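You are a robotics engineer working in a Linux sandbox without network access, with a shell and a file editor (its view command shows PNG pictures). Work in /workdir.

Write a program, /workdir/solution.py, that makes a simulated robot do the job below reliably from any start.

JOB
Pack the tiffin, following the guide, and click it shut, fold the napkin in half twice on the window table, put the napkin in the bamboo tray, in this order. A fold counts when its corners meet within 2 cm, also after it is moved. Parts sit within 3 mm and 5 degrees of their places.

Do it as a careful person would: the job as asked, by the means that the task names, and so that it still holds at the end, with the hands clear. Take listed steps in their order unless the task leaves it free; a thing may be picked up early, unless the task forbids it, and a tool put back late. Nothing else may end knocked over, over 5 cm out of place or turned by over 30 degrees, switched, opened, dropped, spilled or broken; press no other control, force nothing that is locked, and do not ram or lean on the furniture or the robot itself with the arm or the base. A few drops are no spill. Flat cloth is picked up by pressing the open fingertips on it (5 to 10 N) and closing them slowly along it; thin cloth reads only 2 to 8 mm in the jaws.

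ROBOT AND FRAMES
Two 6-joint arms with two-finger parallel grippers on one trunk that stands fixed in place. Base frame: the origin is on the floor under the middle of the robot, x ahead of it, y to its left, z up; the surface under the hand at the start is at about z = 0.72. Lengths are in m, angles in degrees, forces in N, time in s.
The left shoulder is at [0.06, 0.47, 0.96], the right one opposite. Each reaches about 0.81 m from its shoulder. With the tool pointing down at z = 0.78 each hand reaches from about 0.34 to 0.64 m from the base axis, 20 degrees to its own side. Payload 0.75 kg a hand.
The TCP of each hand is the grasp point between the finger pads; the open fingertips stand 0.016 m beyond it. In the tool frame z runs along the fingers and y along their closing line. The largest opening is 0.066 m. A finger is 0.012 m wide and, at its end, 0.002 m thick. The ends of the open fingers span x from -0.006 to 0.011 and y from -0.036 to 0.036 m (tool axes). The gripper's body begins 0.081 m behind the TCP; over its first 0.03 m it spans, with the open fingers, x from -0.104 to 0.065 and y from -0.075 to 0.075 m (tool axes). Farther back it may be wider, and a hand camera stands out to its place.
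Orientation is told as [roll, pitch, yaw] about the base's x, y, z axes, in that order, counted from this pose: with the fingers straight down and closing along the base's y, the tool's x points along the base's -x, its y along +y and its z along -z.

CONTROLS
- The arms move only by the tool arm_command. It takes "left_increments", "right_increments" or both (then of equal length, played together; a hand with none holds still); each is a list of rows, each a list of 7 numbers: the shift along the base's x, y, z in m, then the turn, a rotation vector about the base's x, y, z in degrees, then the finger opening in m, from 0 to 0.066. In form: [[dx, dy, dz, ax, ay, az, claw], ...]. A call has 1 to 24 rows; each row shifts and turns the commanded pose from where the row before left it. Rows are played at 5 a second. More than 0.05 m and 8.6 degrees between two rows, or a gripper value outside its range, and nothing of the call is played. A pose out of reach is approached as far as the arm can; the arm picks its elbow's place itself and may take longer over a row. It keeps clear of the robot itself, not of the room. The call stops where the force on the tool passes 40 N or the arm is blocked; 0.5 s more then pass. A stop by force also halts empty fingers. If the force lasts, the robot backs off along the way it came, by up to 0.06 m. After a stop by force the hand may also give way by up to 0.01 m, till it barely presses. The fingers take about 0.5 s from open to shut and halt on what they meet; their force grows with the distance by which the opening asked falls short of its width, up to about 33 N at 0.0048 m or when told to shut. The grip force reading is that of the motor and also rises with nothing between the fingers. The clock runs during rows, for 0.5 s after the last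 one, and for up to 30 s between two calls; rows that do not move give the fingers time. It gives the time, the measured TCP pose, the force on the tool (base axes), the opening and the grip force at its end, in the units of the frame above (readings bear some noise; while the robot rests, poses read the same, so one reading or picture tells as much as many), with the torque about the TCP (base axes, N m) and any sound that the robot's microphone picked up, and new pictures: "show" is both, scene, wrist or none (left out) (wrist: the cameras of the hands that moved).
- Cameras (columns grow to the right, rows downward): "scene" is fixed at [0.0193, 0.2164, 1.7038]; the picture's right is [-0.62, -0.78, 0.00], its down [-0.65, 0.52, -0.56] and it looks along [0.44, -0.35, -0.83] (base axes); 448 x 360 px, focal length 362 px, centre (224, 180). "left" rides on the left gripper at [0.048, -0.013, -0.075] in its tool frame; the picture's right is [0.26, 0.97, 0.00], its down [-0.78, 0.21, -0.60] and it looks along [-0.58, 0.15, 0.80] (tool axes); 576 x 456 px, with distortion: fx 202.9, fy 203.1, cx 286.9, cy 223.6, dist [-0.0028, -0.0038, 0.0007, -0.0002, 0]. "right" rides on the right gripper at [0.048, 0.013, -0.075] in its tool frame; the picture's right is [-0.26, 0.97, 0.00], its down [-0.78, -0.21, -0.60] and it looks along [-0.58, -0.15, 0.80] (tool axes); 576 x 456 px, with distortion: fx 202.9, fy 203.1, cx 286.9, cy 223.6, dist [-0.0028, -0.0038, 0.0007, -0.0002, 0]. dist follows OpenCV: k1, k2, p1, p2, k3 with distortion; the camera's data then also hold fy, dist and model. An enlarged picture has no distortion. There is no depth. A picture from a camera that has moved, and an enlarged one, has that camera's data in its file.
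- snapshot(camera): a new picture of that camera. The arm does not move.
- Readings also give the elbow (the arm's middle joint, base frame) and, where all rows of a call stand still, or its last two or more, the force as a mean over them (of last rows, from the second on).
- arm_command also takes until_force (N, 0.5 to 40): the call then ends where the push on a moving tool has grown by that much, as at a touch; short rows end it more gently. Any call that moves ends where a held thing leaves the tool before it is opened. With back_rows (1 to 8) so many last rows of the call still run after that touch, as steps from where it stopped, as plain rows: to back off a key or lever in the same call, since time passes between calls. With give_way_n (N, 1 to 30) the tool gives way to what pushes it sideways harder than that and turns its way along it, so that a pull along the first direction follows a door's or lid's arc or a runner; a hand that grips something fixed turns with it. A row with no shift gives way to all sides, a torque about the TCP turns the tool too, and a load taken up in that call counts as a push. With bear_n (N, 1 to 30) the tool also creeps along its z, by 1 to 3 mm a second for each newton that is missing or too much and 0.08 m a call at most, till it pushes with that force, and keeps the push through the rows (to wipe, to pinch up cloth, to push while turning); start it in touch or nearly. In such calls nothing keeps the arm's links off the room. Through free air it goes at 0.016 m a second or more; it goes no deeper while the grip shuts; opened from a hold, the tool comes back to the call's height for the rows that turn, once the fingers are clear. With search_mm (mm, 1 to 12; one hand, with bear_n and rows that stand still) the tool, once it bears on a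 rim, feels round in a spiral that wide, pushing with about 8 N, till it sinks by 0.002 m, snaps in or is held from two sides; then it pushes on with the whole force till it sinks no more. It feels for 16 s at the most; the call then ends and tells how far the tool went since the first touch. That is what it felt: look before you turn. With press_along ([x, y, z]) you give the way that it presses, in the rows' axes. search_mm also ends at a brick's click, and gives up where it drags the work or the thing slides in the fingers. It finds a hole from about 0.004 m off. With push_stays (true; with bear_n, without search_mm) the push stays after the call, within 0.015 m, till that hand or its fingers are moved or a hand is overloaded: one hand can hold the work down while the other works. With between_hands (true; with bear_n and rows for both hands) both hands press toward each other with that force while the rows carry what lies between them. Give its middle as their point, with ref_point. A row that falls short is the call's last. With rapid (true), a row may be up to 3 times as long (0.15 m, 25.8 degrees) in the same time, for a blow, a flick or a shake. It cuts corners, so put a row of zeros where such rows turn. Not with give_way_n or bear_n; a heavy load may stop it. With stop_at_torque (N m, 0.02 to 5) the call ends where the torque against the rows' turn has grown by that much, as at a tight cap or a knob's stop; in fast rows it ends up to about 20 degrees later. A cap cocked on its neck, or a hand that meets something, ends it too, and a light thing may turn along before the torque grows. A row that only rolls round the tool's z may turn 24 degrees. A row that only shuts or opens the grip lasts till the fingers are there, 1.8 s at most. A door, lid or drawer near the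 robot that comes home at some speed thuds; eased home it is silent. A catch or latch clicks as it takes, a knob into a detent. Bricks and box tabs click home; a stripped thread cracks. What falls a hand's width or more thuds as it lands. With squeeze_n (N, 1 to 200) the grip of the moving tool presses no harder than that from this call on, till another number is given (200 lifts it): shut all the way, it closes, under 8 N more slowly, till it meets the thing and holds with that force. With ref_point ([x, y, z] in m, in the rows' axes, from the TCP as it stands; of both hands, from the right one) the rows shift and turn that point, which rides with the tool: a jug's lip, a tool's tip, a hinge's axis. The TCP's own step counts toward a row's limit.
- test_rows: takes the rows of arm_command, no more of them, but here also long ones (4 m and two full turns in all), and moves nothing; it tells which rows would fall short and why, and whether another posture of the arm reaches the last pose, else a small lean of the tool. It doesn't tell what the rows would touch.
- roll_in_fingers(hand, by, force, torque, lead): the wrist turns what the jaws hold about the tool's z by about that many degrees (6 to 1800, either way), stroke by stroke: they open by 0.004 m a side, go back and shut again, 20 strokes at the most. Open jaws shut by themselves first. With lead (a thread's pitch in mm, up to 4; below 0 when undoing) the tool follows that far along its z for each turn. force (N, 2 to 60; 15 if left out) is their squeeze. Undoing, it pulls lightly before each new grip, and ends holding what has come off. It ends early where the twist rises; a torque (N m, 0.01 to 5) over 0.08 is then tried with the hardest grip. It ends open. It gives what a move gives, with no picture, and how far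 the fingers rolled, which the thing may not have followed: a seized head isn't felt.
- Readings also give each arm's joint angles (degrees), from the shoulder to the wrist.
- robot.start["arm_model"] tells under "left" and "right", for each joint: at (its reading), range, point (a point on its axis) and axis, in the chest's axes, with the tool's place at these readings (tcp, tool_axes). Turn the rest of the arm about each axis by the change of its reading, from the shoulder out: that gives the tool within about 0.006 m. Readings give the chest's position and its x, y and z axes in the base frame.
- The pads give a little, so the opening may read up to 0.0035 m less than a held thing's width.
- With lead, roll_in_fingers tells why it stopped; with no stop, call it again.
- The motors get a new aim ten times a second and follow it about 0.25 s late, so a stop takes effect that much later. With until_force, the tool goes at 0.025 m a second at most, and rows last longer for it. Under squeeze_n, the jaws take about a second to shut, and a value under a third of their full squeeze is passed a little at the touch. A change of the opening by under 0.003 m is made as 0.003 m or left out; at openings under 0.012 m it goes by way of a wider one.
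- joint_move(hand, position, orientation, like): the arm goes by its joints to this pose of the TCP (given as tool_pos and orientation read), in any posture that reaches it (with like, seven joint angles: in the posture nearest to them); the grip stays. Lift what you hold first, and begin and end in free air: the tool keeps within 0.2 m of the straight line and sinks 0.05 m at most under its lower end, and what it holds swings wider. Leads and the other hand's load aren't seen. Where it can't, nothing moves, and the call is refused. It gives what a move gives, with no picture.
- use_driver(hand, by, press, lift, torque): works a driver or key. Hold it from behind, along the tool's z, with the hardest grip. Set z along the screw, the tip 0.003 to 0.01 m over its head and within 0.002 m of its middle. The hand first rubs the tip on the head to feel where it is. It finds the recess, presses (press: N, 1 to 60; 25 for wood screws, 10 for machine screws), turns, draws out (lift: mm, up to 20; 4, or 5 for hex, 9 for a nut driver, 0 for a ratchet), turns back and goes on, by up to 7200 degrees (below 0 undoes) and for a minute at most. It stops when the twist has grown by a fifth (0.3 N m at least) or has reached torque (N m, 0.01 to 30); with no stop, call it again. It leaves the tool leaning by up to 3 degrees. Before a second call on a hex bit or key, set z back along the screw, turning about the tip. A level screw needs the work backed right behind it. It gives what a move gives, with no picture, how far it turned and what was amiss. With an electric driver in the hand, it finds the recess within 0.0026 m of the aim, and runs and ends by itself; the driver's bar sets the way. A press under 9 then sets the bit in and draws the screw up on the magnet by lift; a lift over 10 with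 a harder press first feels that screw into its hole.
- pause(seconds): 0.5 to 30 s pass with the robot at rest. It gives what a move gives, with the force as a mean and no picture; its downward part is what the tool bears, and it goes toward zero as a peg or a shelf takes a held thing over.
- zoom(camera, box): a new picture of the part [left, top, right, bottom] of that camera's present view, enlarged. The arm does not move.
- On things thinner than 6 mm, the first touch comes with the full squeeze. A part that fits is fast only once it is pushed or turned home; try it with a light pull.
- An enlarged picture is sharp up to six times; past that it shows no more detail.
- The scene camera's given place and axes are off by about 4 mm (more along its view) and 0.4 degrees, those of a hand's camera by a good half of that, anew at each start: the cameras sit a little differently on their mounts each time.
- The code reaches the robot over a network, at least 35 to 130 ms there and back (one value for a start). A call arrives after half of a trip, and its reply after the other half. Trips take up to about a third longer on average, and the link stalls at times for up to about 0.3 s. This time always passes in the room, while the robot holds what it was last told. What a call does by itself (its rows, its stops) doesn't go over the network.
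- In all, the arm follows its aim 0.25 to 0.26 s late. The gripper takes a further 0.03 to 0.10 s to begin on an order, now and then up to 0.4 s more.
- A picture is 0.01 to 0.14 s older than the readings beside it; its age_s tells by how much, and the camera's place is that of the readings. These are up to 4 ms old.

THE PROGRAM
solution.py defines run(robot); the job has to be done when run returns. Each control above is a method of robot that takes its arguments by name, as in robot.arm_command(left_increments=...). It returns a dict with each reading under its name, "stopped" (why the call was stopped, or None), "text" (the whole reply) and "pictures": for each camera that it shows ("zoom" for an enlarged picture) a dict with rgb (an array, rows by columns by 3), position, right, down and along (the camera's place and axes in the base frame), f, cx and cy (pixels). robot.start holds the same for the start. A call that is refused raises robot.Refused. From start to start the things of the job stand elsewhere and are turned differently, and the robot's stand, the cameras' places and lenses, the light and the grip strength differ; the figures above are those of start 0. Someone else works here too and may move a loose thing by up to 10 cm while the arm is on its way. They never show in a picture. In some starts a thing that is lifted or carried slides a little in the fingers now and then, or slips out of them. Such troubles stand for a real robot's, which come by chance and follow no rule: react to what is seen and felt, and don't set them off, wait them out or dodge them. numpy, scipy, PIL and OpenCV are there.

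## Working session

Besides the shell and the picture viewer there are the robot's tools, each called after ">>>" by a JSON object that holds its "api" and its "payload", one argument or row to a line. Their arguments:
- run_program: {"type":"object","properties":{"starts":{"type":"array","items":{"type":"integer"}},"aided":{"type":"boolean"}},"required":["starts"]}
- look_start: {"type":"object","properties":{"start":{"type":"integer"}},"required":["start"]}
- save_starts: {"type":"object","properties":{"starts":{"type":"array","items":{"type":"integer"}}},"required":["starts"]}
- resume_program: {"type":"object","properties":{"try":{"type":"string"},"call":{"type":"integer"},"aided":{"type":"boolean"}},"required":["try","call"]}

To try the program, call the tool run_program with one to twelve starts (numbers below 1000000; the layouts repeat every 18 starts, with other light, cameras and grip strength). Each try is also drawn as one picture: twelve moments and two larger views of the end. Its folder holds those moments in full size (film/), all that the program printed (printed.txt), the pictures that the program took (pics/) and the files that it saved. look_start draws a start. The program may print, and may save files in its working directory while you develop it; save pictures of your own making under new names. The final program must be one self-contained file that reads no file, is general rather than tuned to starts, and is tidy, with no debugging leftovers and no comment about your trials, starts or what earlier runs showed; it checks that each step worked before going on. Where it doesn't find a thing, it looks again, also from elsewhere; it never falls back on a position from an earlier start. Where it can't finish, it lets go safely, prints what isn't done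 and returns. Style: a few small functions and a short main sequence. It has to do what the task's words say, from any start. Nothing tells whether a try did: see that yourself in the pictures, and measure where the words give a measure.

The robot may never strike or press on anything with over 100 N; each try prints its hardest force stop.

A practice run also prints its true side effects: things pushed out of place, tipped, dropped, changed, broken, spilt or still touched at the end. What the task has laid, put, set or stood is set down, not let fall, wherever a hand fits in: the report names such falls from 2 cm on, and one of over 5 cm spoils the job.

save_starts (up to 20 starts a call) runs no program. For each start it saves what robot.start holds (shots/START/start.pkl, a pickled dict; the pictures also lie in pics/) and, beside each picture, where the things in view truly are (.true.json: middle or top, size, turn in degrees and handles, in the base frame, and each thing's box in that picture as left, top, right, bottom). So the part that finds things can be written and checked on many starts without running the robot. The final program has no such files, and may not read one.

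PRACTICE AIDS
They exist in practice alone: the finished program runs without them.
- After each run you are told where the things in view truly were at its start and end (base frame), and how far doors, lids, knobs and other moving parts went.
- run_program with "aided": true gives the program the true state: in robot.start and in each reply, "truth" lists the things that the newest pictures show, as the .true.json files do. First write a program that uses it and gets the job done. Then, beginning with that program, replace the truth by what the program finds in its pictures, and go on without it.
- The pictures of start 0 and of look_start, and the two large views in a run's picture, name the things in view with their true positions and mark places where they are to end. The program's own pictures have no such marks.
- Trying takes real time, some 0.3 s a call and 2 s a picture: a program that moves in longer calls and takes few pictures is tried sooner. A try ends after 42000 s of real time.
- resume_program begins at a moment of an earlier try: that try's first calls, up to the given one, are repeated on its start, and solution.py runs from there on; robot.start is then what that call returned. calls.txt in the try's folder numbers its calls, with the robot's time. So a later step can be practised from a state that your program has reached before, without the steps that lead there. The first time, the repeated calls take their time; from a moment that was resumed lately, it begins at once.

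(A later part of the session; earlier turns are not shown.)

>>> {"api": "run_program", "payload": {
  "starts": [3,5,7,10,6,17,16,2],
  "aided": true
}}

```text
start 3: the program ran to its end; ended at 231 s after 142 calls; force stops 0; side effects: none; picture: runs/046_start3/film.png
truly, at the start (base frame, m): yellow rice tin middle [0.53, -0.465, 0.752], turned -90.0 degrees; roti roll middle [0.294, -0.465, 0.739], turned 0.0 degrees; roti roll middle [0.354, -0.465, 0.739], turned 0.0 degrees; roti roll middle [0.426, -0.442, 0.739], turned 148.0 degrees; laddoo sweet middle [0.501, -0.255, 0.747], turned -90.0 degrees; laddoo sweet middle [0.501, -0.33, 0.747], turned -90.0 degrees; laddoo sweet middle [0.593, -0.206, 0.747], turned 36.0 degrees; laddoo sweet middle [0.569, -0.33, 0.747], turned -90.0 degrees; red tiffin tin middle [0.335, -0.602, 0.752], turned -90.0 degrees; green tiffin tin middle [0.42, -0.728, 0.755], turned -90.0 degrees; tiffin lid middle [0.52, -0.615, 0.744], turned -90.0 degrees; napkin middle [0.433, 0.092, 0.72], its own corners [[0.309, 0.237, 0.721], [0.288, -0.022, 0.721], [0.55, -0.046, 0.721], [0.571, 0.213, 0.722]], 100% lying open; window table top [0.605, -0.45, 0.72], turned -90.0 degrees; tray top [0.367, -0.265, 0.733], turned -88.0 degrees; bamboo tray middle [0.367, -0.265, 0.739], turned -88.0 degrees; blue board middle [0.435, -0.49, 0.724], turned -90.0 degrees
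truly, at the end (base frame, m): yellow rice tin middle [0.53, -0.465, 0.752], turned -90.0 degrees; roti roll middle [0.294, -0.465, 0.739], turned 0.0 degrees; roti roll middle [0.354, -0.465, 0.739], turned 0.0 degrees; roti roll middle [0.426, -0.442, 0.739], turned 148.0 degrees; laddoo sweet middle [0.501, -0.255, 0.747], turned -90.0 degrees; laddoo sweet middle [0.501, -0.33, 0.747], turned -90.0 degrees; laddoo sweet middle [0.593, -0.206, 0.747], turned 35.0 degrees; laddoo sweet middle [0.569, -0.33, 0.747], turned -90.0 degrees; red tiffin tin middle [0.335, -0.602, 0.752], turned -90.0 degrees; green tiffin tin middle [0.42, -0.728, 0.755], turned -90.0 degrees; tiffin lid middle [0.52, -0.615, 0.744], turned -90.0 degrees; napkin middle [0.355, -0.285, 0.747], its own corners [[0.336, -0.22, 0.735], [0.299, -0.3, 0.734], [0.421, -0.328, 0.734], [0.422, -0.307, 0.734]], 24% lying open; window table top [0.605, -0.45, 0.72], turned -90.0 degrees; tray top [0.367, -0.265, 0.733], turned -88.0 degrees; bamboo tray middle [0.367, -0.265, 0.739], turned -88.0 degrees; blue board middle [0.435, -0.49, 0.724], turned -90.0 degrees
CARRY (0.04, 0.012) FIRST 0.062
calib 282 0.25
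calibL 392 0.09
1 shut [[np.float64(1.2), np.float64(3.2)], [np.float64(7.6), np.float64(4.1)]] [[-107, 129], [95, -87]] w [0.0019, 0.0022] hang [-27] [24] left [-1, -17] [28, -21] MAX 35 t=130
   aim [0, -1]
2 shut [[np.float64(3.4)], [np.float64(8.7)]] [[125, -94, -109, 106]] w [0.0089] hang [[-18, 11, 3, 3]] left [[-20, 8, 1, 10], [4, 19, -2, -23]] MAX 42 t=182
3 shut [[np.float64(4.7)], [np.float64(10.2)]] [[-134, -104, -109, -104]] w [0.0089] hang [[-13, -13, 22, 2]] left [[69, -11, -39, -18], [33, 70, -52, -52]] MAX 137 t=231

start 5: the program ran to its end; ended at 235 s after 141 calls; force stops 0; side effects: none; picture: runs/046_start5/film.png
truly, at the start (base frame, m): yellow rice tin middle [0.549, -0.444, 0.752], turned -105.0 degrees; roti roll middle [0.294, -0.465, 0.739], turned 0.0 degrees; roti roll middle [0.353, -0.445, 0.739], turned -95.0 degrees; roti roll middle [0.414, -0.465, 0.739], turned 0.0 degrees; laddoo sweet middle [0.514, -0.217, 0.747], turned 164.0 degrees; laddoo sweet middle [0.501, -0.33, 0.747], turned -90.0 degrees; laddoo sweet middle [0.569, -0.255, 0.747], turned -90.0 degrees; laddoo sweet middle [0.599, -0.312, 0.747], turned -76.0 degrees; red tiffin tin middle [0.335, -0.602, 0.752], turned -90.0 degrees; green tiffin tin middle [0.42, -0.728, 0.755], turned -90.0 degrees; tiffin lid middle [0.52, -0.615, 0.744], turned -90.0 degrees; napkin middle [0.371, 0.098, 0.72], its own corners [[0.254, 0.249, 0.721], [0.221, -0.009, 0.721], [0.481, -0.046, 0.721], [0.514, 0.212, 0.722]], 100% lying open; window table top [0.605, -0.45, 0.72], turned -90.0 degrees; tray top [0.367, -0.292, 0.733], turned -90.0 degrees; bamboo tray middle [0.367, -0.292, 0.739], turned -90.0 degrees; blue board middle [0.435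, -0.49, 0.724], turned -90.0 degrees
truly, at the end (base frame, m): yellow rice tin middle [0.549, -0.444, 0.752], turned -105.0 degrees; roti roll middle [0.294, -0.465, 0.739], turned 0.0 degrees; roti roll middle [0.353, -0.445, 0.739], turned -95.0 degrees; roti roll middle [0.414, -0.465, 0.739], turned 0.0 degrees; laddoo sweet middle [0.514, -0.217, 0.747], turned 164.0 degrees; laddoo sweet middle [0.501, -0.33, 0.747], turned -90.0 degrees; laddoo sweet middle [0.569, -0.255, 0.747], turned -90.0 degrees; laddoo sweet middle [0.599, -0.312, 0.747], turned -76.0 degrees; red tiffin tin middle [0.335, -0.602, 0.752], turned -90.0 degrees; green tiffin tin middle [0.42, -0.728, 0.755], turned -90.0 degrees; tiffin lid middle [0.52, -0.615, 0.744], turned -90.0 degrees; napkin middle [0.362, -0.293, 0.739], its own corners [[0.422, -0.37, 0.734], [0.417, -0.347, 0.737], [0.435, -0.339, 0.736], [0.419, -0.358, 0.734]], 27% lying open; window table top [0.605, -0.45, 0.72], turned -90.0 degrees; tray top [0.367, -0.292, 0.733], turned -90.0 degrees; bamboo tray middle [0.367, -0.292, 0.739], turned -90.0 degrees; blue board middle [0.435, -0.49, 0.724], turned -90.0 degrees
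CARRY (0.062, 0.024) FIRST 0.062
calib 247 0.25
calibL 437 0.11
1 shut [[np.float64(1.6), np.float64(1.1)], [np.float64(7.1), np.float64(4.7)]] [[-106, 100], [103, -104]] w [0.0021, 0.0022] hang [-6] [-1] left [10, -3] [2, -4] MAX 10 t=126
   aim [1, 1]
2 shut [[np.float64(1.0)], [np.float64(4.6)]] [[120, -105, -110, 110]] w [0.0024] hang [[-13, 6, 7, 1]] left [[2, -2, -2, 2], [0, 10, -6, -4]] MAX 17 t=179
  !! t=205.5 ['stopped in row 11 (right hand): the held thing left the tool; the commanded pose is now the measured one']
3 shut [[np.float64(1.6)], [np.float64(5.7)]] [[-111, -92, -88, -89]] w [0.0026] hang [[-14, 8, 12, -6]] left [[-16, 7, 15, -4], [1, 6, -12, 4]] MAX 34 t=235

start 7: the program ran to its end; ended at 215 s after 138 calls; force stops 0; side effects: none; picture: runs/046_start7/film.png
truly, at the start (base frame, m): yellow rice tin middle [0.525, -0.463, 0.752], turned -90.0 degrees; roti roll middle [0.289, -0.462, 0.739], turned 0.0 degrees; roti roll middle [0.339, -0.478, 0.739], turned -157.0 degrees; roti roll middle [0.409, -0.462, 0.739], turned 0.0 degrees; laddoo sweet middle [0.497, -0.253, 0.747], turned -90.0 degrees; laddoo sweet middle [0.497, -0.328, 0.747], turned -90.0 degrees; laddoo sweet middle [0.565, -0.253, 0.747], turned -90.0 degrees; laddoo sweet middle [0.565, -0.328, 0.747], turned -90.0 degrees; red tiffin tin middle [0.329, -0.599, 0.752], turned -90.0 degrees; green tiffin tin middle [0.414, -0.725, 0.755], turned -90.0 degrees; tiffin lid middle [0.514, -0.613, 0.744], turned -90.0 degrees; napkin middle [0.403, 0.103, 0.72], its own corners [[0.305, 0.267, 0.721], [0.24, 0.015, 0.721], [0.494, -0.054, 0.721], [0.559, 0.198, 0.722]], 100% lying open; window table top [0.605, -0.45, 0.72], turned -90.0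 degrees; tray top [0.363, -0.289, 0.733], turned -90.0 degrees; blue board middle [0.43, -0.488, 0.724], turned -90.0 degrees; bamboo tray middle [0.363, -0.289, 0.739], turned -90.0 degrees
truly, at the end (base frame, m): yellow rice tin middle [0.525, -0.463, 0.752], turned -90.0 degrees; roti roll middle [0.289, -0.462, 0.739], turned 0.0 degrees; roti roll middle [0.339, -0.478, 0.739], turned -157.0 degrees; roti roll middle [0.409, -0.462, 0.739], turned 0.0 degrees; laddoo sweet middle [0.497, -0.253, 0.747], turned -90.0 degrees; laddoo sweet middle [0.497, -0.328, 0.747], turned -90.0 degrees; laddoo sweet middle [0.565, -0.253, 0.747], turned -90.0 degrees; laddoo sweet middle [0.565, -0.328, 0.747], turned -90.0 degrees; red tiffin tin middle [0.329, -0.599, 0.752], turned -90.0 degrees; green tiffin tin middle [0.414, -0.725, 0.755], turned -90.0 degrees; tiffin lid middle [0.514, -0.613, 0.744], turned -90.0 degrees; napkin middle [0.362, -0.289, 0.743], its own corners [[0.417, -0.349, 0.734], [0.423, -0.333, 0.734], [0.425, -0.349, 0.734], [0.436, -0.318, 0.734]], 25% lying open; window table top [0.605, -0.45, 0.72], turned -90.0 degrees; tray top [0.363, -0.289, 0.733], turned -90.0 degrees; bamboo tray middle [0.363, -0.289, 0.739], turned -90.0 degrees; blue board middle [0.43, -0.488, 0.724], turned -90.0 degrees
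CARRY (0.05, 0.033) FIRST 0.044
calib 258 0.24
calibL 442 0.1
1 shut [[np.float64(2.2), np.float64(1.5)], [np.float64(6.9), np.float64(3.4)]] [[-102, 129], [114, -117]] w [0.0019, 0.0015] hang [-8] [24] left [0, -16] [29, -16] MAX 33 t=114
   aim [4, 6]
2 shut [[np.float64(1.7)], [np.float64(5.5)]] [[117, -105, -120, 90]] w [0.0022] hang [[-18, 7, -2, 11]] left [[-11, 4, -13, 21], [15, -1, -1, -14]] MAX 43 t=166
3 shut [[np.float64(1.2)], [np.float64(2.0)]] [[-83, -62, -78, -51]] w [0.0037] hang [[-12, 6, -4, 11]] left [[-12, 4, -12, 19], [8, 2, 0, -11]] MAX 36 t=215

start 10: the program ran to its end; ended at 200 s after 123 calls; force stops 0; side effects: none; picture: runs/046_start10/film.png
truly, at the start (base frame, m): yellow rice tin middle [0.535, -0.452, 0.752], turned -88.0 degrees; roti roll middle [0.299, -0.459, 0.739], turned 2.0 degrees; roti roll middle [0.359, -0.457, 0.739], turned 2.0 degrees; roti roll middle [0.406, -0.439, 0.739], turned 9.0 degrees; laddoo sweet middle [0.5, -0.243, 0.747], turned -88.0 degrees; laddoo sweet middle [0.512, -0.302, 0.747], turned 120.0 degrees; laddoo sweet middle [0.584, -0.214, 0.747], turned -130.0 degrees; laddoo sweet middle [0.574, -0.297, 0.747], turned 79.0 degrees; red tiffin tin middle [0.343, -0.595, 0.752], turned -88.0 degrees; green tiffin tin middle [0.432, -0.718, 0.755], turned -88.0 degrees; tiffin lid middle [0.529, -0.603, 0.744], turned -88.0 degrees; napkin middle [0.437, 0.136, 0.72], its own corners [[0.295, 0.264, 0.721], [0.307, 0.004, 0.721], [0.57, 0.013, 0.721], [0.558, 0.272, 0.722]], 100% lying open; window table top [0.605, -0.45, 0.72], turned -90.0 degrees; tray top [0.367, -0.284, 0.733], turned -88.0 degrees; blue board middle [0.44, -0.48, 0.724], turned -88.0 degrees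; bamboo tray middle [0.367, -0.284, 0.739], turned -88.0 degrees
truly, at the end (base frame, m): yellow rice tin middle [0.535, -0.452, 0.752], turned -88.0 degrees; roti roll middle [0.299, -0.459, 0.739], turned 2.0 degrees; roti roll middle [0.359, -0.457, 0.739], turned 2.0 degrees; roti roll middle [0.406, -0.439, 0.739], turned 9.0 degrees; laddoo sweet middle [0.5, -0.243, 0.747], turned -88.0 degrees; laddoo sweet middle [0.512, -0.302, 0.747], turned 120.0 degrees; laddoo sweet middle [0.584, -0.214, 0.747], turned -130.0 degrees; laddoo sweet middle [0.574, -0.297, 0.747], turned 79.0 degrees; red tiffin tin middle [0.343, -0.595, 0.752], turned -88.0 degrees; green tiffin tin middle [0.432, -0.718, 0.755], turned -88.0 degrees; tiffin lid middle [0.529, -0.603, 0.744], turned -88.0 degrees; napkin middle [0.347, 0.028, 0.73], its own corners [[0.37, -0.053, 0.721], [0.349, 0.008, 0.722], [0.352, -0.055, 0.722], [0.398, -0.042, 0.721]], 26% lying open; window table top [0.605, -0.45, 0.72], turned -90.0 degrees; tray top [0.367, -0.284, 0.733], turned -88.0 degrees; bamboo tray middle [0.367, -0.284, 0.739], turned -88.0 degrees
CARRY (0.04, 0.012) FIRST 0.044
calib 281 0.24
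calibL 482 0.17
1 shut [[np.float64(4.0), np.float64(2.9)], [np.float64(9.0), np.float64(7.3)]] [[-112, 125], [107, -127]] w [0.0, 0.0018] hang [-4] [-1] left [27, -38] [181, 62] MAX 47 t=139
   aim [28, 26]
2 shut [[np.float64(3.5)], [np.float64(5.2)]] [[-13, -51, -81, 83]] w [0.0037] hang [[-18, 41, -10, -12]] left [[-17, 44, -19, -6], [-3, 18, 15, -31]] MAX 70 t=194
TROUBLE the right arm cannot reach [0.38  0.06  0.856]

start 6: the program ran to its end; ended at 229 s after 139 calls; force stops 0; side effects: none; picture: runs/046_start6/film.png
truly, at the start (base frame, m): yellow rice tin middle [0.53, -0.465, 0.752], turned -90.0 degrees; roti roll middle [0.301, -0.484, 0.739], turned -146.0 degrees; roti roll middle [0.354, -0.465, 0.739], turned 0.0 degrees; roti roll middle [0.414, -0.465, 0.739], turned 0.0 degrees; laddoo sweet middle [0.501, -0.255, 0.747], turned -90.0 degrees; laddoo sweet middle [0.501, -0.33, 0.747], turned -90.0 degrees; laddoo sweet middle [0.569, -0.255, 0.747], turned -90.0 degrees; laddoo sweet middle [0.569, -0.33, 0.747], turned -90.0 degrees; red tiffin tin middle [0.335, -0.602, 0.752], turned -90.0 degrees; green tiffin tin middle [0.42, -0.728, 0.755], turned -90.0 degrees; tiffin lid middle [0.52, -0.615, 0.744], turned -90.0 degrees; napkin middle [0.429, 0.079, 0.72], its own corners [[0.319, 0.235, 0.721], [0.274, -0.021, 0.721], [0.532, -0.07, 0.721], [0.577, 0.185, 0.722]], 100% lying open; window table top [0.605, -0.45, 0.72], turned -90.0 degrees; tray top [0.367, -0.292, 0.733], turned -90.0 degrees; bamboo tray middle [0.367, -0.292, 0.739], turned -90.0 degrees; blue board middle [0.435, -0.49, 0.724], turned -90.0 degrees
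truly, at the end (base frame, m): yellow rice tin middle [0.53, -0.465, 0.752], turned -90.0 degrees; roti roll middle [0.301, -0.484, 0.739], turned -146.0 degrees; roti roll middle [0.354, -0.465, 0.739], turned 0.0 degrees; roti roll middle [0.414, -0.465, 0.739], turned 0.0 degrees; laddoo sweet middle [0.501, -0.255, 0.747], turned -90.0 degrees; laddoo sweet middle [0.501, -0.33, 0.747], turned -90.0 degrees; laddoo sweet middle [0.569, -0.255, 0.747], turned -90.0 degrees; laddoo sweet middle [0.569, -0.33, 0.747], turned -90.0 degrees; red tiffin tin middle [0.335, -0.602, 0.752], turned -90.0 degrees; green tiffin tin middle [0.42, -0.728, 0.755], turned -90.0 degrees; tiffin lid middle [0.52, -0.615, 0.744], turned -90.0 degrees; napkin middle [0.369, -0.29, 0.74], its own corners [[0.418, -0.356, 0.734], [0.411, -0.357, 0.734], [0.447, -0.338, 0.734], [0.442, -0.345, 0.734]], 27% lying open; window table top [0.605, -0.45, 0.72], turned -90.0 degrees; tray top [0.367, -0.292, 0.733], turned -90.0 degrees; bamboo tray middle [0.367, -0.292, 0.739], turned -90.0 degrees; blue board middle [0.435, -0.49, 0.724], turned -90.0 degrees
CARRY (0.062, 0.024) FIRST 0.062
calib 253 0.24
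calibL 446 0.11
1 shut [[np.float64(1.6), np.float64(1.7)], [np.float64(6.1), np.float64(7.0)]] [[-106, 128], [100, -116]] w [0.0017, 0.0022] hang [5] [24] left [19, -11] [32, -13] MAX 34 t=124
   aim [1, 1]
2 shut [[np.float64(1.7)], [np.float64(5.4)]] [[107, -110, -101, 89]] w [0.0022] hang [[-8, -8, 12, 5]] left [[-7, -12, 5, 13], [15, 18, -17, -15]] MAX 41 t=183
  !! t=203.6 ['stopped in row 11 (right hand): the held thing left the tool; the commanded pose is now the measured one']
3 shut [[np.float64(1.8)], [np.float64(8.8)]] [[-98, -100, -83, -82]] w [0.0028] hang [[-4, -5, 11, -3]] left [[-7, -8, 11, 4], [12, 19, -18, -13]] MAX 41 t=229

start 17: the program ran to its end; ended at 77 s after 37 calls; force stops 0; side effects: none; picture: runs/046_start17/film.png
truly, at the start (base frame, m): yellow rice tin middle [0.53, -0.465, 0.752], turned -90.0 degrees; roti roll middle [0.294, -0.465, 0.739], turned 0.0 degrees; roti roll middle [0.354, -0.465, 0.739], turned 0.0 degrees; roti roll middle [0.414, -0.465, 0.739], turned 0.0 degrees; laddoo sweet middle [0.501, -0.255, 0.747], turned -90.0 degrees; laddoo sweet middle [0.497, -0.363, 0.747], turned 170.0 degrees; laddoo sweet middle [0.578, -0.21, 0.747], turned 98.0 degrees; laddoo sweet middle [0.572, -0.277, 0.747], turned 101.0 degrees; red tiffin tin middle [0.335, -0.602, 0.752], turned -90.0 degrees; green tiffin tin middle [0.42, -0.728, 0.755], turned -90.0 degrees; tiffin lid middle [0.52, -0.615, 0.744], turned -90.0 degrees; napkin middle [0.355, 0.082, 0.72], its own corners [[0.226, 0.223, 0.721], [0.214, -0.037, 0.721], [0.477, -0.052, 0.721], [0.488, 0.207, 0.722]], 100% lying open; tray top [0.367, -0.292, 0.733], turned -90.0 degrees; blue board middle [0.435, -0.49, 0.724],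 turned -90.0 degrees; bamboo tray middle [0.367, -0.292, 0.739], turned -90.0 degrees; tiffin guide middle [0.738, -0.357, 0.853], turned -94.0 degrees
truly, at the end (base frame, m): yellow rice tin middle [0.53, -0.465, 0.752], turned -90.0 degrees; roti roll middle [0.294, -0.465, 0.739], turned 0.0 degrees; roti roll middle [0.354, -0.465, 0.739], turned 0.0 degrees; roti roll middle [0.414, -0.465, 0.739], turned 0.0 degrees; laddoo sweet middle [0.501, -0.255, 0.747], turned -90.0 degrees; laddoo sweet middle [0.497, -0.363, 0.747], turned 170.0 degrees; laddoo sweet middle [0.578, -0.21, 0.747], turned 98.0 degrees; laddoo sweet middle [0.572, -0.277, 0.747], turned 101.0 degrees; red tiffin tin middle [0.335, -0.602, 0.752], turned -90.0 degrees; green tiffin tin middle [0.42, -0.728, 0.755], turned -90.0 degrees; tiffin lid middle [0.52, -0.615, 0.744], turned -90.0 degrees; napkin middle [0.355, 0.082, 0.72], its own corners [[0.226, 0.223, 0.721], [0.214, -0.037, 0.721], [0.477, -0.052, 0.721], [0.488, 0.207, 0.722]], 100% lying open; window table top [0.605, -0.45, 0.72], turned -90.0 degrees; tray top [0.367, -0.292, 0.733], turned -90.0 degrees; bamboo tray middle [0.367, -0.292, 0.739], turned -90.0 degrees
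CARRY (0.05, 0.033) FIRST 0.062
calib 269 0.23
calibL 433 0.09
TROUBLE a corner of the napkin is not in sight

start 16: the program ran to its end; ended at 272 s after 164 calls; force stops 0; side effects: none; picture: runs/046_start16/film.png
truly, at the start (base frame, m): yellow rice tin middle [0.526, -0.457, 0.752], turned -180.0 degrees; roti roll middle [0.296, -0.444, 0.739], turned 0.0 degrees; roti roll middle [0.356, -0.445, 0.739], turned 0.0 degrees; roti roll middle [0.41, -0.427, 0.739], turned 27.0 degrees; laddoo sweet middle [0.54, -0.228, 0.747], turned -100.0 degrees; laddoo sweet middle [0.504, -0.311, 0.747], turned -90.0 degrees; laddoo sweet middle [0.597, -0.216, 0.747], turned 10.0 degrees; laddoo sweet middle [0.563, -0.353, 0.747], turned -152.0 degrees; red tiffin tin middle [0.336, -0.581, 0.752], turned -90.0 degrees; green tiffin tin middle [0.42, -0.708, 0.755], turned -90.0 degrees; tiffin lid middle [0.521, -0.596, 0.744], turned -90.0 degrees; napkin middle [0.43, 0.123, 0.72], its own corners [[0.311, 0.272, 0.721], [0.281, 0.014, 0.721], [0.542, -0.019, 0.721], [0.571, 0.239, 0.722]], 100% lying open; tray top [0.37, -0.272, 0.733], turned -90.0 degrees; bamboo tray middle [0.37, -0.272, 0.739], turned -90.0 degrees; blue board middle [0.437, -0.47, 0.724], turned -90.0 degrees
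truly, at the end (base frame, m): yellow rice tin middle [0.526, -0.457, 0.752], turned -180.0 degrees; roti roll middle [0.296, -0.444, 0.739], turned 0.0 degrees; roti roll middle [0.356, -0.445, 0.739], turned 0.0 degrees; roti roll middle [0.41, -0.427, 0.739], turned 27.0 degrees; laddoo sweet middle [0.54, -0.228, 0.747], turned -100.0 degrees; laddoo sweet middle [0.504, -0.311, 0.747], turned -90.0 degrees; laddoo sweet middle [0.597, -0.216, 0.747], turned 10.0 degrees; laddoo sweet middle [0.563, -0.353, 0.747], turned -152.0 degrees; red tiffin tin middle [0.336, -0.581, 0.752], turned -90.0 degrees; green tiffin tin middle [0.42, -0.708, 0.755], turned -90.0 degrees; tiffin lid middle [0.521, -0.596, 0.744], turned -90.0 degrees; napkin middle [0.377, -0.262, 0.74], its own corners [[0.444, -0.331, 0.734], [0.411, -0.328, 0.735], [0.426, -0.325, 0.736], [0.445, -0.32, 0.734]], 26% lying open; window table top [0.605, -0.45, 0.72], turned -90.0 degrees; tray top [0.37, -0.272, 0.733], turned -90.0 degrees; bamboo tray middle [0.37, -0.272, 0.739], turned -90.0 degrees; blue board middle [0.437, -0.47, 0.724], turned -90.0 degrees
CARRY (0.062, 0.024) FIRST 0.044
calib 252 0.25
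calibL 436 0.11
1 shut [[np.float64(2.7), np.float64(3.4)], [np.float64(8.0), np.float64(7.1)]] [[-110, 121], [108, -112]] w [0.0016, 0.0018] hang [-6] [4] left [-3, -13] [9, -12] MAX 16 t=139
   aim [1, 1]
2 shut [[np.float64(4.1)], [np.float64(4.5)]] [[115, -108, -114, 104]] w [0.0024] hang [[-8, 0, 6, 2]] left [[-5, -2, -1, 8], [-12, 22, 4, -14]] MAX 37 t=200
3 shut [[np.float64(3.8)], [np.float64(9.9)]] [[-94, -90, -88, -80]] w [0.0032] hang [[-8, 2, 4, 0]] left [[-5, -2, 1, 6], [-13, 21, 6, -14]] MAX 35 t=272

start 2: the program ran to its end; ended at 225 s after 131 calls; force stops 0; side effects: tf napkin is still touched; picture: runs/046_start2/film.png
truly, at the start (base frame, m): yellow rice tin middle [0.575, -0.418, 0.752], turned -91.0 degrees; roti roll middle [0.344, -0.376, 0.739], turned 93.0 degrees; roti roll middle [0.358, -0.438, 0.739], turned -47.0 degrees; roti roll middle [0.461, -0.429, 0.739], turned -76.0 degrees; laddoo sweet middle [0.642, -0.199, 0.747], turned -9.0 degrees; laddoo sweet middle [0.549, -0.282, 0.747], turned -91.0 degrees; laddoo sweet middle [0.647, -0.094, 0.736], turned -139.0 degrees; laddoo sweet middle [0.645, -0.27, 0.747], turned 7.0 degrees; red tiffin tin middle [0.377, -0.55, 0.752], turned -91.0 degrees; green tiffin tin middle [0.458, -0.678, 0.755], turned -91.0 degrees; tiffin lid middle [0.561, -0.568, 0.744], turned -91.0 degrees; napkin middle [0.445, 0.134, 0.72], its own corners [[0.276, 0.224, 0.721], [0.351, -0.025, 0.721], [0.604, 0.047, 0.721], [0.529, 0.296, 0.722]], 100% lying open; tray top [0.417, -0.241, 0.733], turned -91.0 degrees; blue board middle [0.479, -0.441, 0.724], turned -91.0 degrees; bamboo tray middle [0.417, -0.241, 0.739], turned -91.0 degrees
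truly, at the end (base frame, m): yellow rice tin middle [0.575, -0.418, 0.752], turned -91.0 degrees; roti roll middle [0.344, -0.376, 0.739], turned 93.0 degrees; roti roll middle [0.358, -0.438, 0.739], turned -47.0 degrees; roti roll middle [0.461, -0.429, 0.739], turned -76.0 degrees; laddoo sweet middle [0.642, -0.199, 0.747], turned -9.0 degrees; laddoo sweet middle [0.549, -0.282, 0.747], turned -91.0 degrees; laddoo sweet middle [0.647, -0.094, 0.736], turned -139.0 degrees; laddoo sweet middle [0.645, -0.27, 0.747], turned 7.0 degrees; red tiffin tin middle [0.377, -0.55, 0.752], turned -91.0 degrees; green tiffin tin middle [0.458, -0.678, 0.755], turned -91.0 degrees; tiffin lid middle [0.561, -0.568, 0.744], turned -91.0 degrees; napkin middle [0.34, 0.011, 0.726], its own corners [[0.397, -0.077, 0.721], [0.372, -0.065, 0.722], [0.38, -0.055, 0.725], [0.38, -0.053, 0.721]], 26% lying open; window table top [0.655, -0.4, 0.72], turned -90.0 degrees; tray top [0.417, -0.241, 0.733], turned -91.0 degrees; bamboo tray middle [0.417, -0.241, 0.739], turned -91.0 degrees
CARRY (0.04, 0.012) FIRST 0.044
calib 272 0.27
calibL 518 0.12
1 shut [[np.float64(2.9), np.float64(2.9)], [np.float64(8.0), np.float64(2.9)]] [[-129, 107], [114, -101]] w [0.0015, 0.0019] hang [-9] [-32] left [-7, 5] [-32, 2] MAX 32 t=139
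   aim [0, 0]
2 shut [[np.float64(3.5)], [np.float64(7.0)]] [[123, -120, -112, 110]] w [0.0025] hang [[-16, -1, 12, 3]] left [[-13, -3, 7, 10], [-14, 10, 2, 3]] MAX 29 t=197
TROUBLE the right arm cannot reach [0.345 0.05  0.745]
```

```bash
cd /workdir
cat > t19.py <<'E'
def hold(A,w,n,**o): return play({A:[[0]*6+[x] for x in w]},bear_n=n,press_along=[0,0,-1],**o)
def touch(d,p,yaw,w,n):
    R=d.R; R.opening=w; pos,rot=R.reaching(p,hand_pose(yaw),yaw); creep=0.004*unit(at(pos-R.shoulder,0))
    for h in(.035,.014): settle({R:(pos-creep+h*UP,rot)},h/6)
    play({R:[[*-creep/9,0,0,0,w]]*9},bear_n=n,press_along=[0,0,-1]); play({R:[levelling(R)]+[[0]*6+[w]]*2},bear_n=n,press_along=[0,0,-1]); return pos,rot
def frame(d):
    d.scene(P(.4,.03,.74),.2); c=np.array([mine(d,k) for k in corners(d)]); e=unit(c[0]+c[3]-c[1]-c[2]); return at(c.mean(0),.7215),e,np.cross(UP,e)
def flaps(d,e):
    d.scene(P(.4,.03,.74),.2); c=np.array([mine(d,k) for k in corners(d)]); return (np.abs((c-d.R.tip)@e)*1e3).round().astype(int)
def run(robot):
    d=Dev(robot,'/workdir/data/s42_7.pkl'); L,R=d.L,d.R
    R.move(*R.reaching(P(.4,0,.85),hand_pose(0)))
    for w,w2,up,times in((.05,.026,.004,1),(.05,.012,.004,1),(.056,.022,.005,1),(.044,.012,.003,1),(.066,.03,.006,1),(.066,.03,.01,2)):
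        o,e,inn=frame(d); p=o+.06*inn-.002*e; yaw=bearing(e)-np.pi/2; out=[]
        for k in range(times):
            if k: R.opening=w2; R.move(p0+.008*UP,rot,within=.003); R.opening=w; R.grip(w); hold(R,[w]*6,9)
            else: pos,rot=touch(d,p,yaw,w,9); p0=R.pos; f0=flaps(d,e); out.append(f0.tolist())
            hold(R,np.linspace(w,w2,9)[1:].tolist()+[w2],9)
        out.append((f0-flaps(d,e)).tolist()); R.opening=w2
        R.move(p0+up*UP,rot,within=.0012); z=R.pos[2]-p0[2]; R.grip(0,2); out.append((f0-flaps(d,e)).tolist()); out+=[R.width,round(z*1e3,1)]
        R.move(p0+.035*UP,rot,within=.004); out.append((f0-flaps(d,e)).tolist()); d.look(R,'lifted'); print(w,w2,up,times,*out)
        R.move(p0+.006*UP,rot,within=.004); R.opening=.03; R.grip(.03)
        for k in range(2):
            hold(R,[R.opening]*5+np.linspace(R.opening,.066,6)[1:].tolist()+[.066],9); R.opening=.066
            R.move(p0+.03*UP,rot,within=.006); R.opening=.03
            if k==0: R.move(p0+.008*UP,rot,within=.004)
    d.save()
E
cat t_common.py t19.py > t.py; ./build.sh t.py
```

```text
(no output)
```

>>> {"api": "resume_program", "payload": {
  "try": "042_start7",
  "call": 68,
  "aided": true
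}}

```text
start 7: the program ran to its end; ended at 371 s after 222 calls; force stops 0; side effects: none; picture: runs/047_start7/film.png
truly, at the start (base frame, m): yellow rice tin middle [0.525, -0.463, 0.752], turned -90.0 degrees; roti roll middle [0.289, -0.462, 0.739], turned 0.0 degrees; roti roll middle [0.339, -0.478, 0.739], turned -157.0 degrees; roti roll middle [0.409, -0.462, 0.739], turned 0.0 degrees; laddoo sweet middle [0.497, -0.253, 0.747], turned -90.0 degrees; laddoo sweet middle [0.497, -0.328, 0.747], turned -90.0 degrees; laddoo sweet middle [0.565, -0.253, 0.747], turned -90.0 degrees; laddoo sweet middle [0.565, -0.328, 0.747], turned -90.0 degrees; red tiffin tin middle [0.329, -0.599, 0.752], turned -90.0 degrees; green tiffin tin middle [0.414, -0.725, 0.755], turned -90.0 degrees; tiffin lid middle [0.514, -0.613, 0.744], turned -90.0 degrees; napkin middle [0.403, 0.103, 0.72], its own corners [[0.305, 0.267, 0.721], [0.24, 0.015, 0.721], [0.494, -0.054, 0.721], [0.559, 0.198, 0.722]], 100% lying open; window table top [0.605, -0.45, 0.72], turned -90.0 degrees; tray top [0.363, -0.289, 0.733], turned -90.0 degrees; blue board middle [0.43, -0.488, 0.724], turned -90.0 degrees; bamboo tray middle [0.363, -0.289, 0.739], turned -90.0 degrees
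truly, at the end (base frame, m): yellow rice tin middle [0.525, -0.463, 0.752], turned -90.0 degrees; roti roll middle [0.289, -0.462, 0.739], turned 0.0 degrees; roti roll middle [0.339, -0.478, 0.739], turned -157.0 degrees; roti roll middle [0.409, -0.462, 0.739], turned 0.0 degrees; laddoo sweet middle [0.497, -0.253, 0.747], turned -90.0 degrees; laddoo sweet middle [0.497, -0.328, 0.747], turned -90.0 degrees; laddoo sweet middle [0.565, -0.253, 0.747], turned -90.0 degrees; laddoo sweet middle [0.565, -0.328, 0.747], turned -90.0 degrees; red tiffin tin middle [0.329, -0.599, 0.752], turned -90.0 degrees; green tiffin tin middle [0.414, -0.725, 0.755], turned -90.0 degrees; tiffin lid middle [0.514, -0.613, 0.744], turned -90.0 degrees; napkin middle [0.39, -0.07, 0.724], its own corners [[0.435, 0.054, 0.721], [0.465, -0.177, 0.721], [0.482, -0.144, 0.721], [0.43, 0.036, 0.724]], 45% lying open; window table top [0.605, -0.45, 0.72], turned -90.0 degrees; tray top [0.363, -0.289, 0.733], turned -90.0 degrees; bamboo tray middle [0.363, -0.289, 0.739], turned -90.0 degrees; blue board middle [0.43, -0.488, 0.724], turned -90.0 degrees
0.05 0.026 0.004 1 [134, 127, 127, 132] [10, 10, 11, 10] [9, 19, 24, 26] 0.0022 3.0 [17, 29, 35, 33]
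0.05 0.012 0.004 1 [119, 110, 109, 107] [13, 15, 16, 12] [13, 15, 18, 13] 0.007 0.0 [20, 22, 24, 21]
0.056 0.022 0.005 1 [130, 118, 112, 113] [18, 19, 19, 19] [23, 18, 24, 24] 0.003 5.5 [33, 28, 34, 33]
0.044 0.012 0.003 1 [133, 119, 105, 115] [11, 13, 16, 13] [11, 12, 16, 11] 0.0085 2.5 [15, 14, 36, 15]
0.066 0.03 0.006 1 [109, 116, 80, 103] [20, 22, 24, 19] [24, 25, 31, 25] 0.0052 2.3 [39, 39, 41, 46]
0.066 0.03 0.01 2 [106, 108, 78, 99] [17, 32, 33, 21] [20, 28, 28, 24] 0.0026 9.8 [32, 35, 35, 38]
```

```bash
cd /workdir
cat > t20.py <<'E'
def hold(A,w,n,**o): return play({A:[[0]*6+[x] for x in w]},bear_n=n,press_along=[0,0,-1],**o)
def touch(d,p,yaw,w,n):
    R=d.R; R.opening=w; pos,rot=R.reaching(p,hand_pose(yaw),yaw); creep=0.004*unit(at(pos-R.shoulder,0)); R.move(pos+.07*UP,rot)
    for h in(.035,.014): settle({R:(pos-creep+h*UP,rot)},h/6)
    play({R:[[*-creep/9,0,0,0,w]]*9},bear_n=n,press_along=[0,0,-1]); play({R:[levelling(R)]+[[0]*6+[w]]*2},bear_n=n,press_along=[0,0,-1]); return pos,rot
def frame(d):
    d.scene(P(.4,.03,.74),.2); c=np.array([mine(d,k) for k in corners(d)]); e=unit(c[0]+c[3]-c[1]-c[2]); return at(c.mean(0),.7215),e,np.cross(UP,e)
def gather(d,p,yaw,stages,up):
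    R=d.R
    for k,(w,w2) in enumerate(stages):
        if k: R.move(p0+.008*UP,rot,within=.003); R.grip(w); hold(R,[w]*6,9)
        else: pos,rot=touch(d,p,yaw,w,9); p0=R.pos
        hold(R,np.linspace(w,w2,9)[1:].tolist()+[w2],9); R.opening=w2
    R.move(p0+up*UP,rot,within=.0012); z=R.pos[2]-p0[2]; R.grip(0,2); print('z %.1f'%(z*1e3),end=' '); DEBUG('shut',[R]); return rot
def run(robot):
    k=int(open('/workdir/k.txt').read()); open('/workdir/k.txt','w').write(str(k+1))
    d=Dev(robot,'/workdir/data/s42_7.pkl'); L,R=d.L,d.R; napkin_hooks(d); d.stage=2; d.closed=[]
    R.move(*R.reaching(P(.4,0,.85),hand_pose(0))); tray=mine(d,d.true('bamboo tray')[0]['centre'])
    stages,up,loop,K=(([(.056,.022)],.006,.025,'across'),([(.066,.03)]*2,.01,.045,'edge'),([(.066,.024)],.008,.03,'deep'))[k%3]; print(stages,up,K)
    o,e,inn=frame(d); yaw=bearing(e)-np.pi/2; rot=gather(d,o+.06*inn-.002*e,yaw,stages,up)
    end=P(.365,-.05,TABLE_Z); drape({R:(np.zeros(3),rot)},yaw-np.pi/2,end,-np.pi/2,.15,.133-loop,loop)
    R.opening=OPEN; R.move(*R.reaching(end+.14*UP,hand_pose(0))); C=Cloth([d.look(R,'hover')],end+.03*Y); mid,sides,ang=C.box(); inw=heading(ang+np.pi/2); crease=C.edge(mid-inw*sides[1]/2,inw); print((sides*1e3).round(),round(np.degrees(ang)),end=' ')
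    w,off,yaw={'across':(.044,.022,ang+np.pi/2),'edge':(.036,.01,ang),'deep':(.062,.024,ang)}[K]
    rot=gather(d,crease+off*inw,yaw,[(w,.02)],.004); p=R.tip; goal=at(tray,TRAY_FLOOR)-(.055-off)*Y; rim=at(tray,.749)+.095*Y
    sweep({R:[R.reaching(t,rot) for t in(p+.02*UP,at(rim+.02*Y,.775),at(rim-.02*Y,.77),goal+.03*UP,goal+.012*UP)]},.01); DEBUG('down',-np.pi/2)
    hold(R,[0]*6+np.linspace(.01,w,6).tolist(),5); R.opening=w; R.move(R.pos+.1*UP); DEBUG('left',-np.pi/2)
    d.save()
E
sed -i 's/def drape(holds, ahead, end, toward, run, length=0.108):/def drape(holds, ahead, end, toward, run, length=0.108, loop=0.02):/; s/along((0.02, 0.035), (0.025, 0.1))/along((loop, 0.035), (loop + 0.005, 0.1))/' src/70_napkin.py
sed -i 's/P(.39,-.02,.76) if d.stage<3 else P(.39,-.2,.76))/at(R.tip,.75) if d.stage>1 else P(.39,0,.75),.16)/' t_naph.py
echo 0 > k.txt; cat t_common.py t_naph.py t20.py > t.py; ./build.sh t.py
```

```text
(no output)
```

>>> {"api": "resume_program", "payload": {
  "try": "042_start7",
  "call": 68,
  "aided": true
}}

```text
start 7: the program ran to its end; ended at 206 s after 55 calls; force stops 0; side effects: none; picture: runs/048_start7/film.png
truly, at the start (base frame, m): yellow rice tin middle [0.525, -0.463, 0.752], turned -90.0 degrees; roti roll middle [0.289, -0.462, 0.739], turned 0.0 degrees; roti roll middle [0.339, -0.478, 0.739], turned -157.0 degrees; roti roll middle [0.409, -0.462, 0.739], turned 0.0 degrees; laddoo sweet middle [0.497, -0.253, 0.747], turned -90.0 degrees; laddoo sweet middle [0.497, -0.328, 0.747], turned -90.0 degrees; laddoo sweet middle [0.565, -0.253, 0.747], turned -90.0 degrees; laddoo sweet middle [0.565, -0.328, 0.747], turned -90.0 degrees; red tiffin tin middle [0.329, -0.599, 0.752], turned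 -90.0 degrees; green tiffin tin middle [0.414, -0.725, 0.755], turned -90.0 degrees; tiffin lid middle [0.514, -0.613, 0.744], turned -90.0 degrees; napkin middle [0.403, 0.103, 0.72], its own corners [[0.305, 0.267, 0.721], [0.24, 0.015, 0.721], [0.494, -0.054, 0.721], [0.559, 0.198, 0.722]], 100% lying open; window table top [0.605, -0.45, 0.72], turned -90.0 degrees; tray top [0.363, -0.289, 0.733], turned -90.0 degrees; blue board middle [0.43, -0.488, 0.724], turned -90.0 degrees; bamboo tray middle [0.363, -0.289, 0.739], turned -90.0 degrees
truly, at the end (base frame, m): yellow rice tin middle [0.525, -0.463, 0.752], turned -90.0 degrees; roti roll middle [0.289, -0.462, 0.739], turned 0.0 degrees; roti roll middle [0.339, -0.478, 0.739], turned -157.0 degrees; roti roll middle [0.409, -0.462, 0.739], turned 0.0 degrees; laddoo sweet middle [0.497, -0.253, 0.747], turned -90.0 degrees; laddoo sweet middle [0.497, -0.328, 0.747], turned -90.0 degrees; laddoo sweet middle [0.565, -0.253, 0.747], turned -90.0 degrees; laddoo sweet middle [0.565, -0.328, 0.747], turned -90.0 degrees; red tiffin tin middle [0.329, -0.599, 0.752], turned -90.0 degrees; green tiffin tin middle [0.414, -0.725, 0.755], turned -90.0 degrees; tiffin lid middle [0.514, -0.613, 0.744], turned -90.0 degrees; napkin middle [0.371, -0.282, 0.737], its own corners [[0.441, -0.203, 0.735], [0.439, -0.231, 0.734], [0.446, -0.249, 0.734], [0.408, -0.22, 0.738]], 30% lying open; window table top [0.605, -0.45, 0.72], turned -90.0 degrees; tray top [0.363, -0.289, 0.733], turned -90.0 degrees; bamboo tray middle [0.363, -0.289, 0.739], turned -90.0 degrees; blue board middle [0.43, -0.488, 0.724], turned -90.0 degrees
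[(0.056, 0.022)] 0.006 across
z 6.4 2 shut  [[119, -107, -103, 103]] w [0.0022] hang [[-16, 10, 6, 0]] left [[-22, 7, 24, -10], [0, -2, 6, -5]] MAX 46 t=170
[133. 154.] 2 z -0.2 3 shut  [[-62, -59, -67, -61]] left [[-23, 5, 23, -6], [8, 6, 13, -26]] MAX 48 t=206
```

>>> {"api": "resume_program", "payload": {
  "try": "042_start7",
  "call": 68,
  "aided": true
}}

```text
start 7: the program ran to its end; ended at 210 s after 65 calls; force stops 0; side effects: none; picture: runs/049_start7/film.png
truly, at the start (base frame, m): yellow rice tin middle [0.525, -0.463, 0.752], turned -90.0 degrees; roti roll middle [0.289, -0.462, 0.739], turned 0.0 degrees; roti roll middle [0.339, -0.478, 0.739], turned -157.0 degrees; roti roll middle [0.409, -0.462, 0.739], turned 0.0 degrees; laddoo sweet middle [0.497, -0.253, 0.747], turned -90.0 degrees; laddoo sweet middle [0.497, -0.328, 0.747], turned -90.0 degrees; laddoo sweet middle [0.565, -0.253, 0.747], turned -90.0 degrees; laddoo sweet middle [0.565, -0.328, 0.747], turned -90.0 degrees; red tiffin tin middle [0.329, -0.599, 0.752], turned -90.0 degrees; green tiffin tin middle [0.414, -0.725, 0.755], turned -90.0 degrees; tiffin lid middle [0.514, -0.613, 0.744], turned -90.0 degrees; napkin middle [0.403, 0.103, 0.72], its own corners [[0.305, 0.267, 0.721], [0.24, 0.015, 0.721], [0.494, -0.054, 0.721], [0.559, 0.198, 0.722]], 100% lying open; window table top [0.605, -0.45, 0.72], turned -90.0 degrees; tray top [0.363, -0.289, 0.733], turned -90.0 degrees; blue board middle [0.43, -0.488, 0.724], turned -90.0 degrees; bamboo tray middle [0.363, -0.289, 0.739], turned -90.0 degrees
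truly, at the end (base frame, m): yellow rice tin middle [0.525, -0.463, 0.752], turned -90.0 degrees; roti roll middle [0.289, -0.462, 0.739], turned 0.0 degrees; roti roll middle [0.339, -0.478, 0.739], turned -157.0 degrees; roti roll middle [0.409, -0.462, 0.739], turned 0.0 degrees; laddoo sweet middle [0.497, -0.253, 0.747], turned -90.0 degrees; laddoo sweet middle [0.497, -0.328, 0.747], turned -90.0 degrees; laddoo sweet middle [0.565, -0.253, 0.747], turned -90.0 degrees; laddoo sweet middle [0.565, -0.328, 0.747], turned -90.0 degrees; red tiffin tin middle [0.329, -0.599, 0.752], turned -90.0 degrees; green tiffin tin middle [0.414, -0.725, 0.755], turned -90.0 degrees; tiffin lid middle [0.514, -0.613, 0.744], turned -90.0 degrees; napkin middle [0.361, -0.269, 0.737], its own corners [[0.416, -0.199, 0.743], [0.411, -0.211, 0.734], [0.434, -0.226, 0.734], [0.432, -0.214, 0.74]], 30% lying open; window table top [0.605, -0.45, 0.72], turned -90.0 degrees; tray top [0.363, -0.289, 0.733], turned -90.0 degrees; bamboo tray middle [0.363, -0.289, 0.739], turned -90.0 degrees; blue board middle [0.43, -0.488, 0.724], turned -90.0 degrees
[(0.066, 0.03), (0.066, 0.03)] 0.01 edge
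z 10.6 2 shut  [[108, -91, -95, 97]] w [0.0022] hang [[-19, 4, 23, -7]] left [[-22, 7, 23, -8], [-2, -11, 12, 1]] MAX 47 t=177
[142. 152.] -2 z 4.4 3 shut  [[134, 104, 92, 114]] left [[-13, -2, 14, 2], [-7, -12, 11, 9]] MAX 34 t=210
```

>>> {"api": "resume_program", "payload": {
  "try": "042_start7",
  "call": 68,
  "aided": true
}}

```text
start 7: the program ran to its end; ended at 206 s after 57 calls; force stops 0; side effects: none; picture: runs/050_start7/film.png
truly, at the start (base frame, m): yellow rice tin middle [0.525, -0.463, 0.752], turned -90.0 degrees; roti roll middle [0.289, -0.462, 0.739], turned 0.0 degrees; roti roll middle [0.339, -0.478, 0.739], turned -157.0 degrees; roti roll middle [0.409, -0.462, 0.739], turned 0.0 degrees; laddoo sweet middle [0.497, -0.253, 0.747], turned -90.0 degrees; laddoo sweet middle [0.497, -0.328, 0.747], turned -90.0 degrees; laddoo sweet middle [0.565, -0.253, 0.747], turned -90.0 degrees; laddoo sweet middle [0.565, -0.328, 0.747], turned -90.0 degrees; red tiffin tin middle [0.329, -0.599, 0.752], turned -90.0 degrees; green tiffin tin middle [0.414, -0.725, 0.755], turned -90.0 degrees; tiffin lid middle [0.514, -0.613, 0.744], turned -90.0 degrees; napkin middle [0.403, 0.103, 0.72], its own corners [[0.305, 0.267, 0.721], [0.24, 0.015, 0.721], [0.494, -0.054, 0.721], [0.559, 0.198, 0.722]], 100% lying open; window table top [0.605, -0.45, 0.72], turned -90.0 degrees; tray top [0.363, -0.289, 0.733], turned -90.0 degrees; blue board middle [0.43, -0.488, 0.724], turned -90.0 degrees; bamboo tray middle [0.363, -0.289, 0.739], turned -90.0 degrees
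truly, at the end (base frame, m): yellow rice tin middle [0.525, -0.463, 0.752], turned -90.0 degrees; roti roll middle [0.289, -0.462, 0.739], turned 0.0 degrees; roti roll middle [0.339, -0.478, 0.739], turned -157.0 degrees; roti roll middle [0.409, -0.462, 0.739], turned 0.0 degrees; laddoo sweet middle [0.497, -0.253, 0.747], turned -90.0 degrees; laddoo sweet middle [0.497, -0.328, 0.747], turned -90.0 degrees; laddoo sweet middle [0.565, -0.253, 0.747], turned -90.0 degrees; laddoo sweet middle [0.565, -0.328, 0.747], turned -90.0 degrees; red tiffin tin middle [0.329, -0.599, 0.752], turned -90.0 degrees; green tiffin tin middle [0.414, -0.725, 0.755], turned -90.0 degrees; tiffin lid middle [0.514, -0.613, 0.744], turned -90.0 degrees; napkin middle [0.348, -0.281, 0.74], its own corners [[0.397, -0.203, 0.737], [0.388, -0.209, 0.735], [0.408, -0.221, 0.734], [0.405, -0.216, 0.737]], 25% lying open; window table top [0.605, -0.45, 0.72], turned -90.0 degrees; tray top [0.363, -0.289, 0.733], turned -90.0 degrees; bamboo tray middle [0.363, -0.289, 0.739], turned -90.0 degrees; blue board middle [0.43, -0.488, 0.724], turned -90.0 degrees
[(0.066, 0.024)] 0.008 deep
z 6.4 2 shut  [[112, -114, -105, 103]] w [0.0026] hang [[-11, -6, 9, 9]] left [[-13, -1, 16, -1], [-6, -8, 10, 3]] MAX 33 t=170
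[137. 147.] 11 z 0.2 3 shut  [[90, 84, 64, 74]] left [[-9, -3, 9, 4], [-3, -12, 8, 6]] MAX 23 t=206
```

```bash
cd /workdir; cat k.txt; python3 mont.py 5 380 runs/04[89]_start7/z_*.png runs/050_start7/z_*.png
```

```text
3
```

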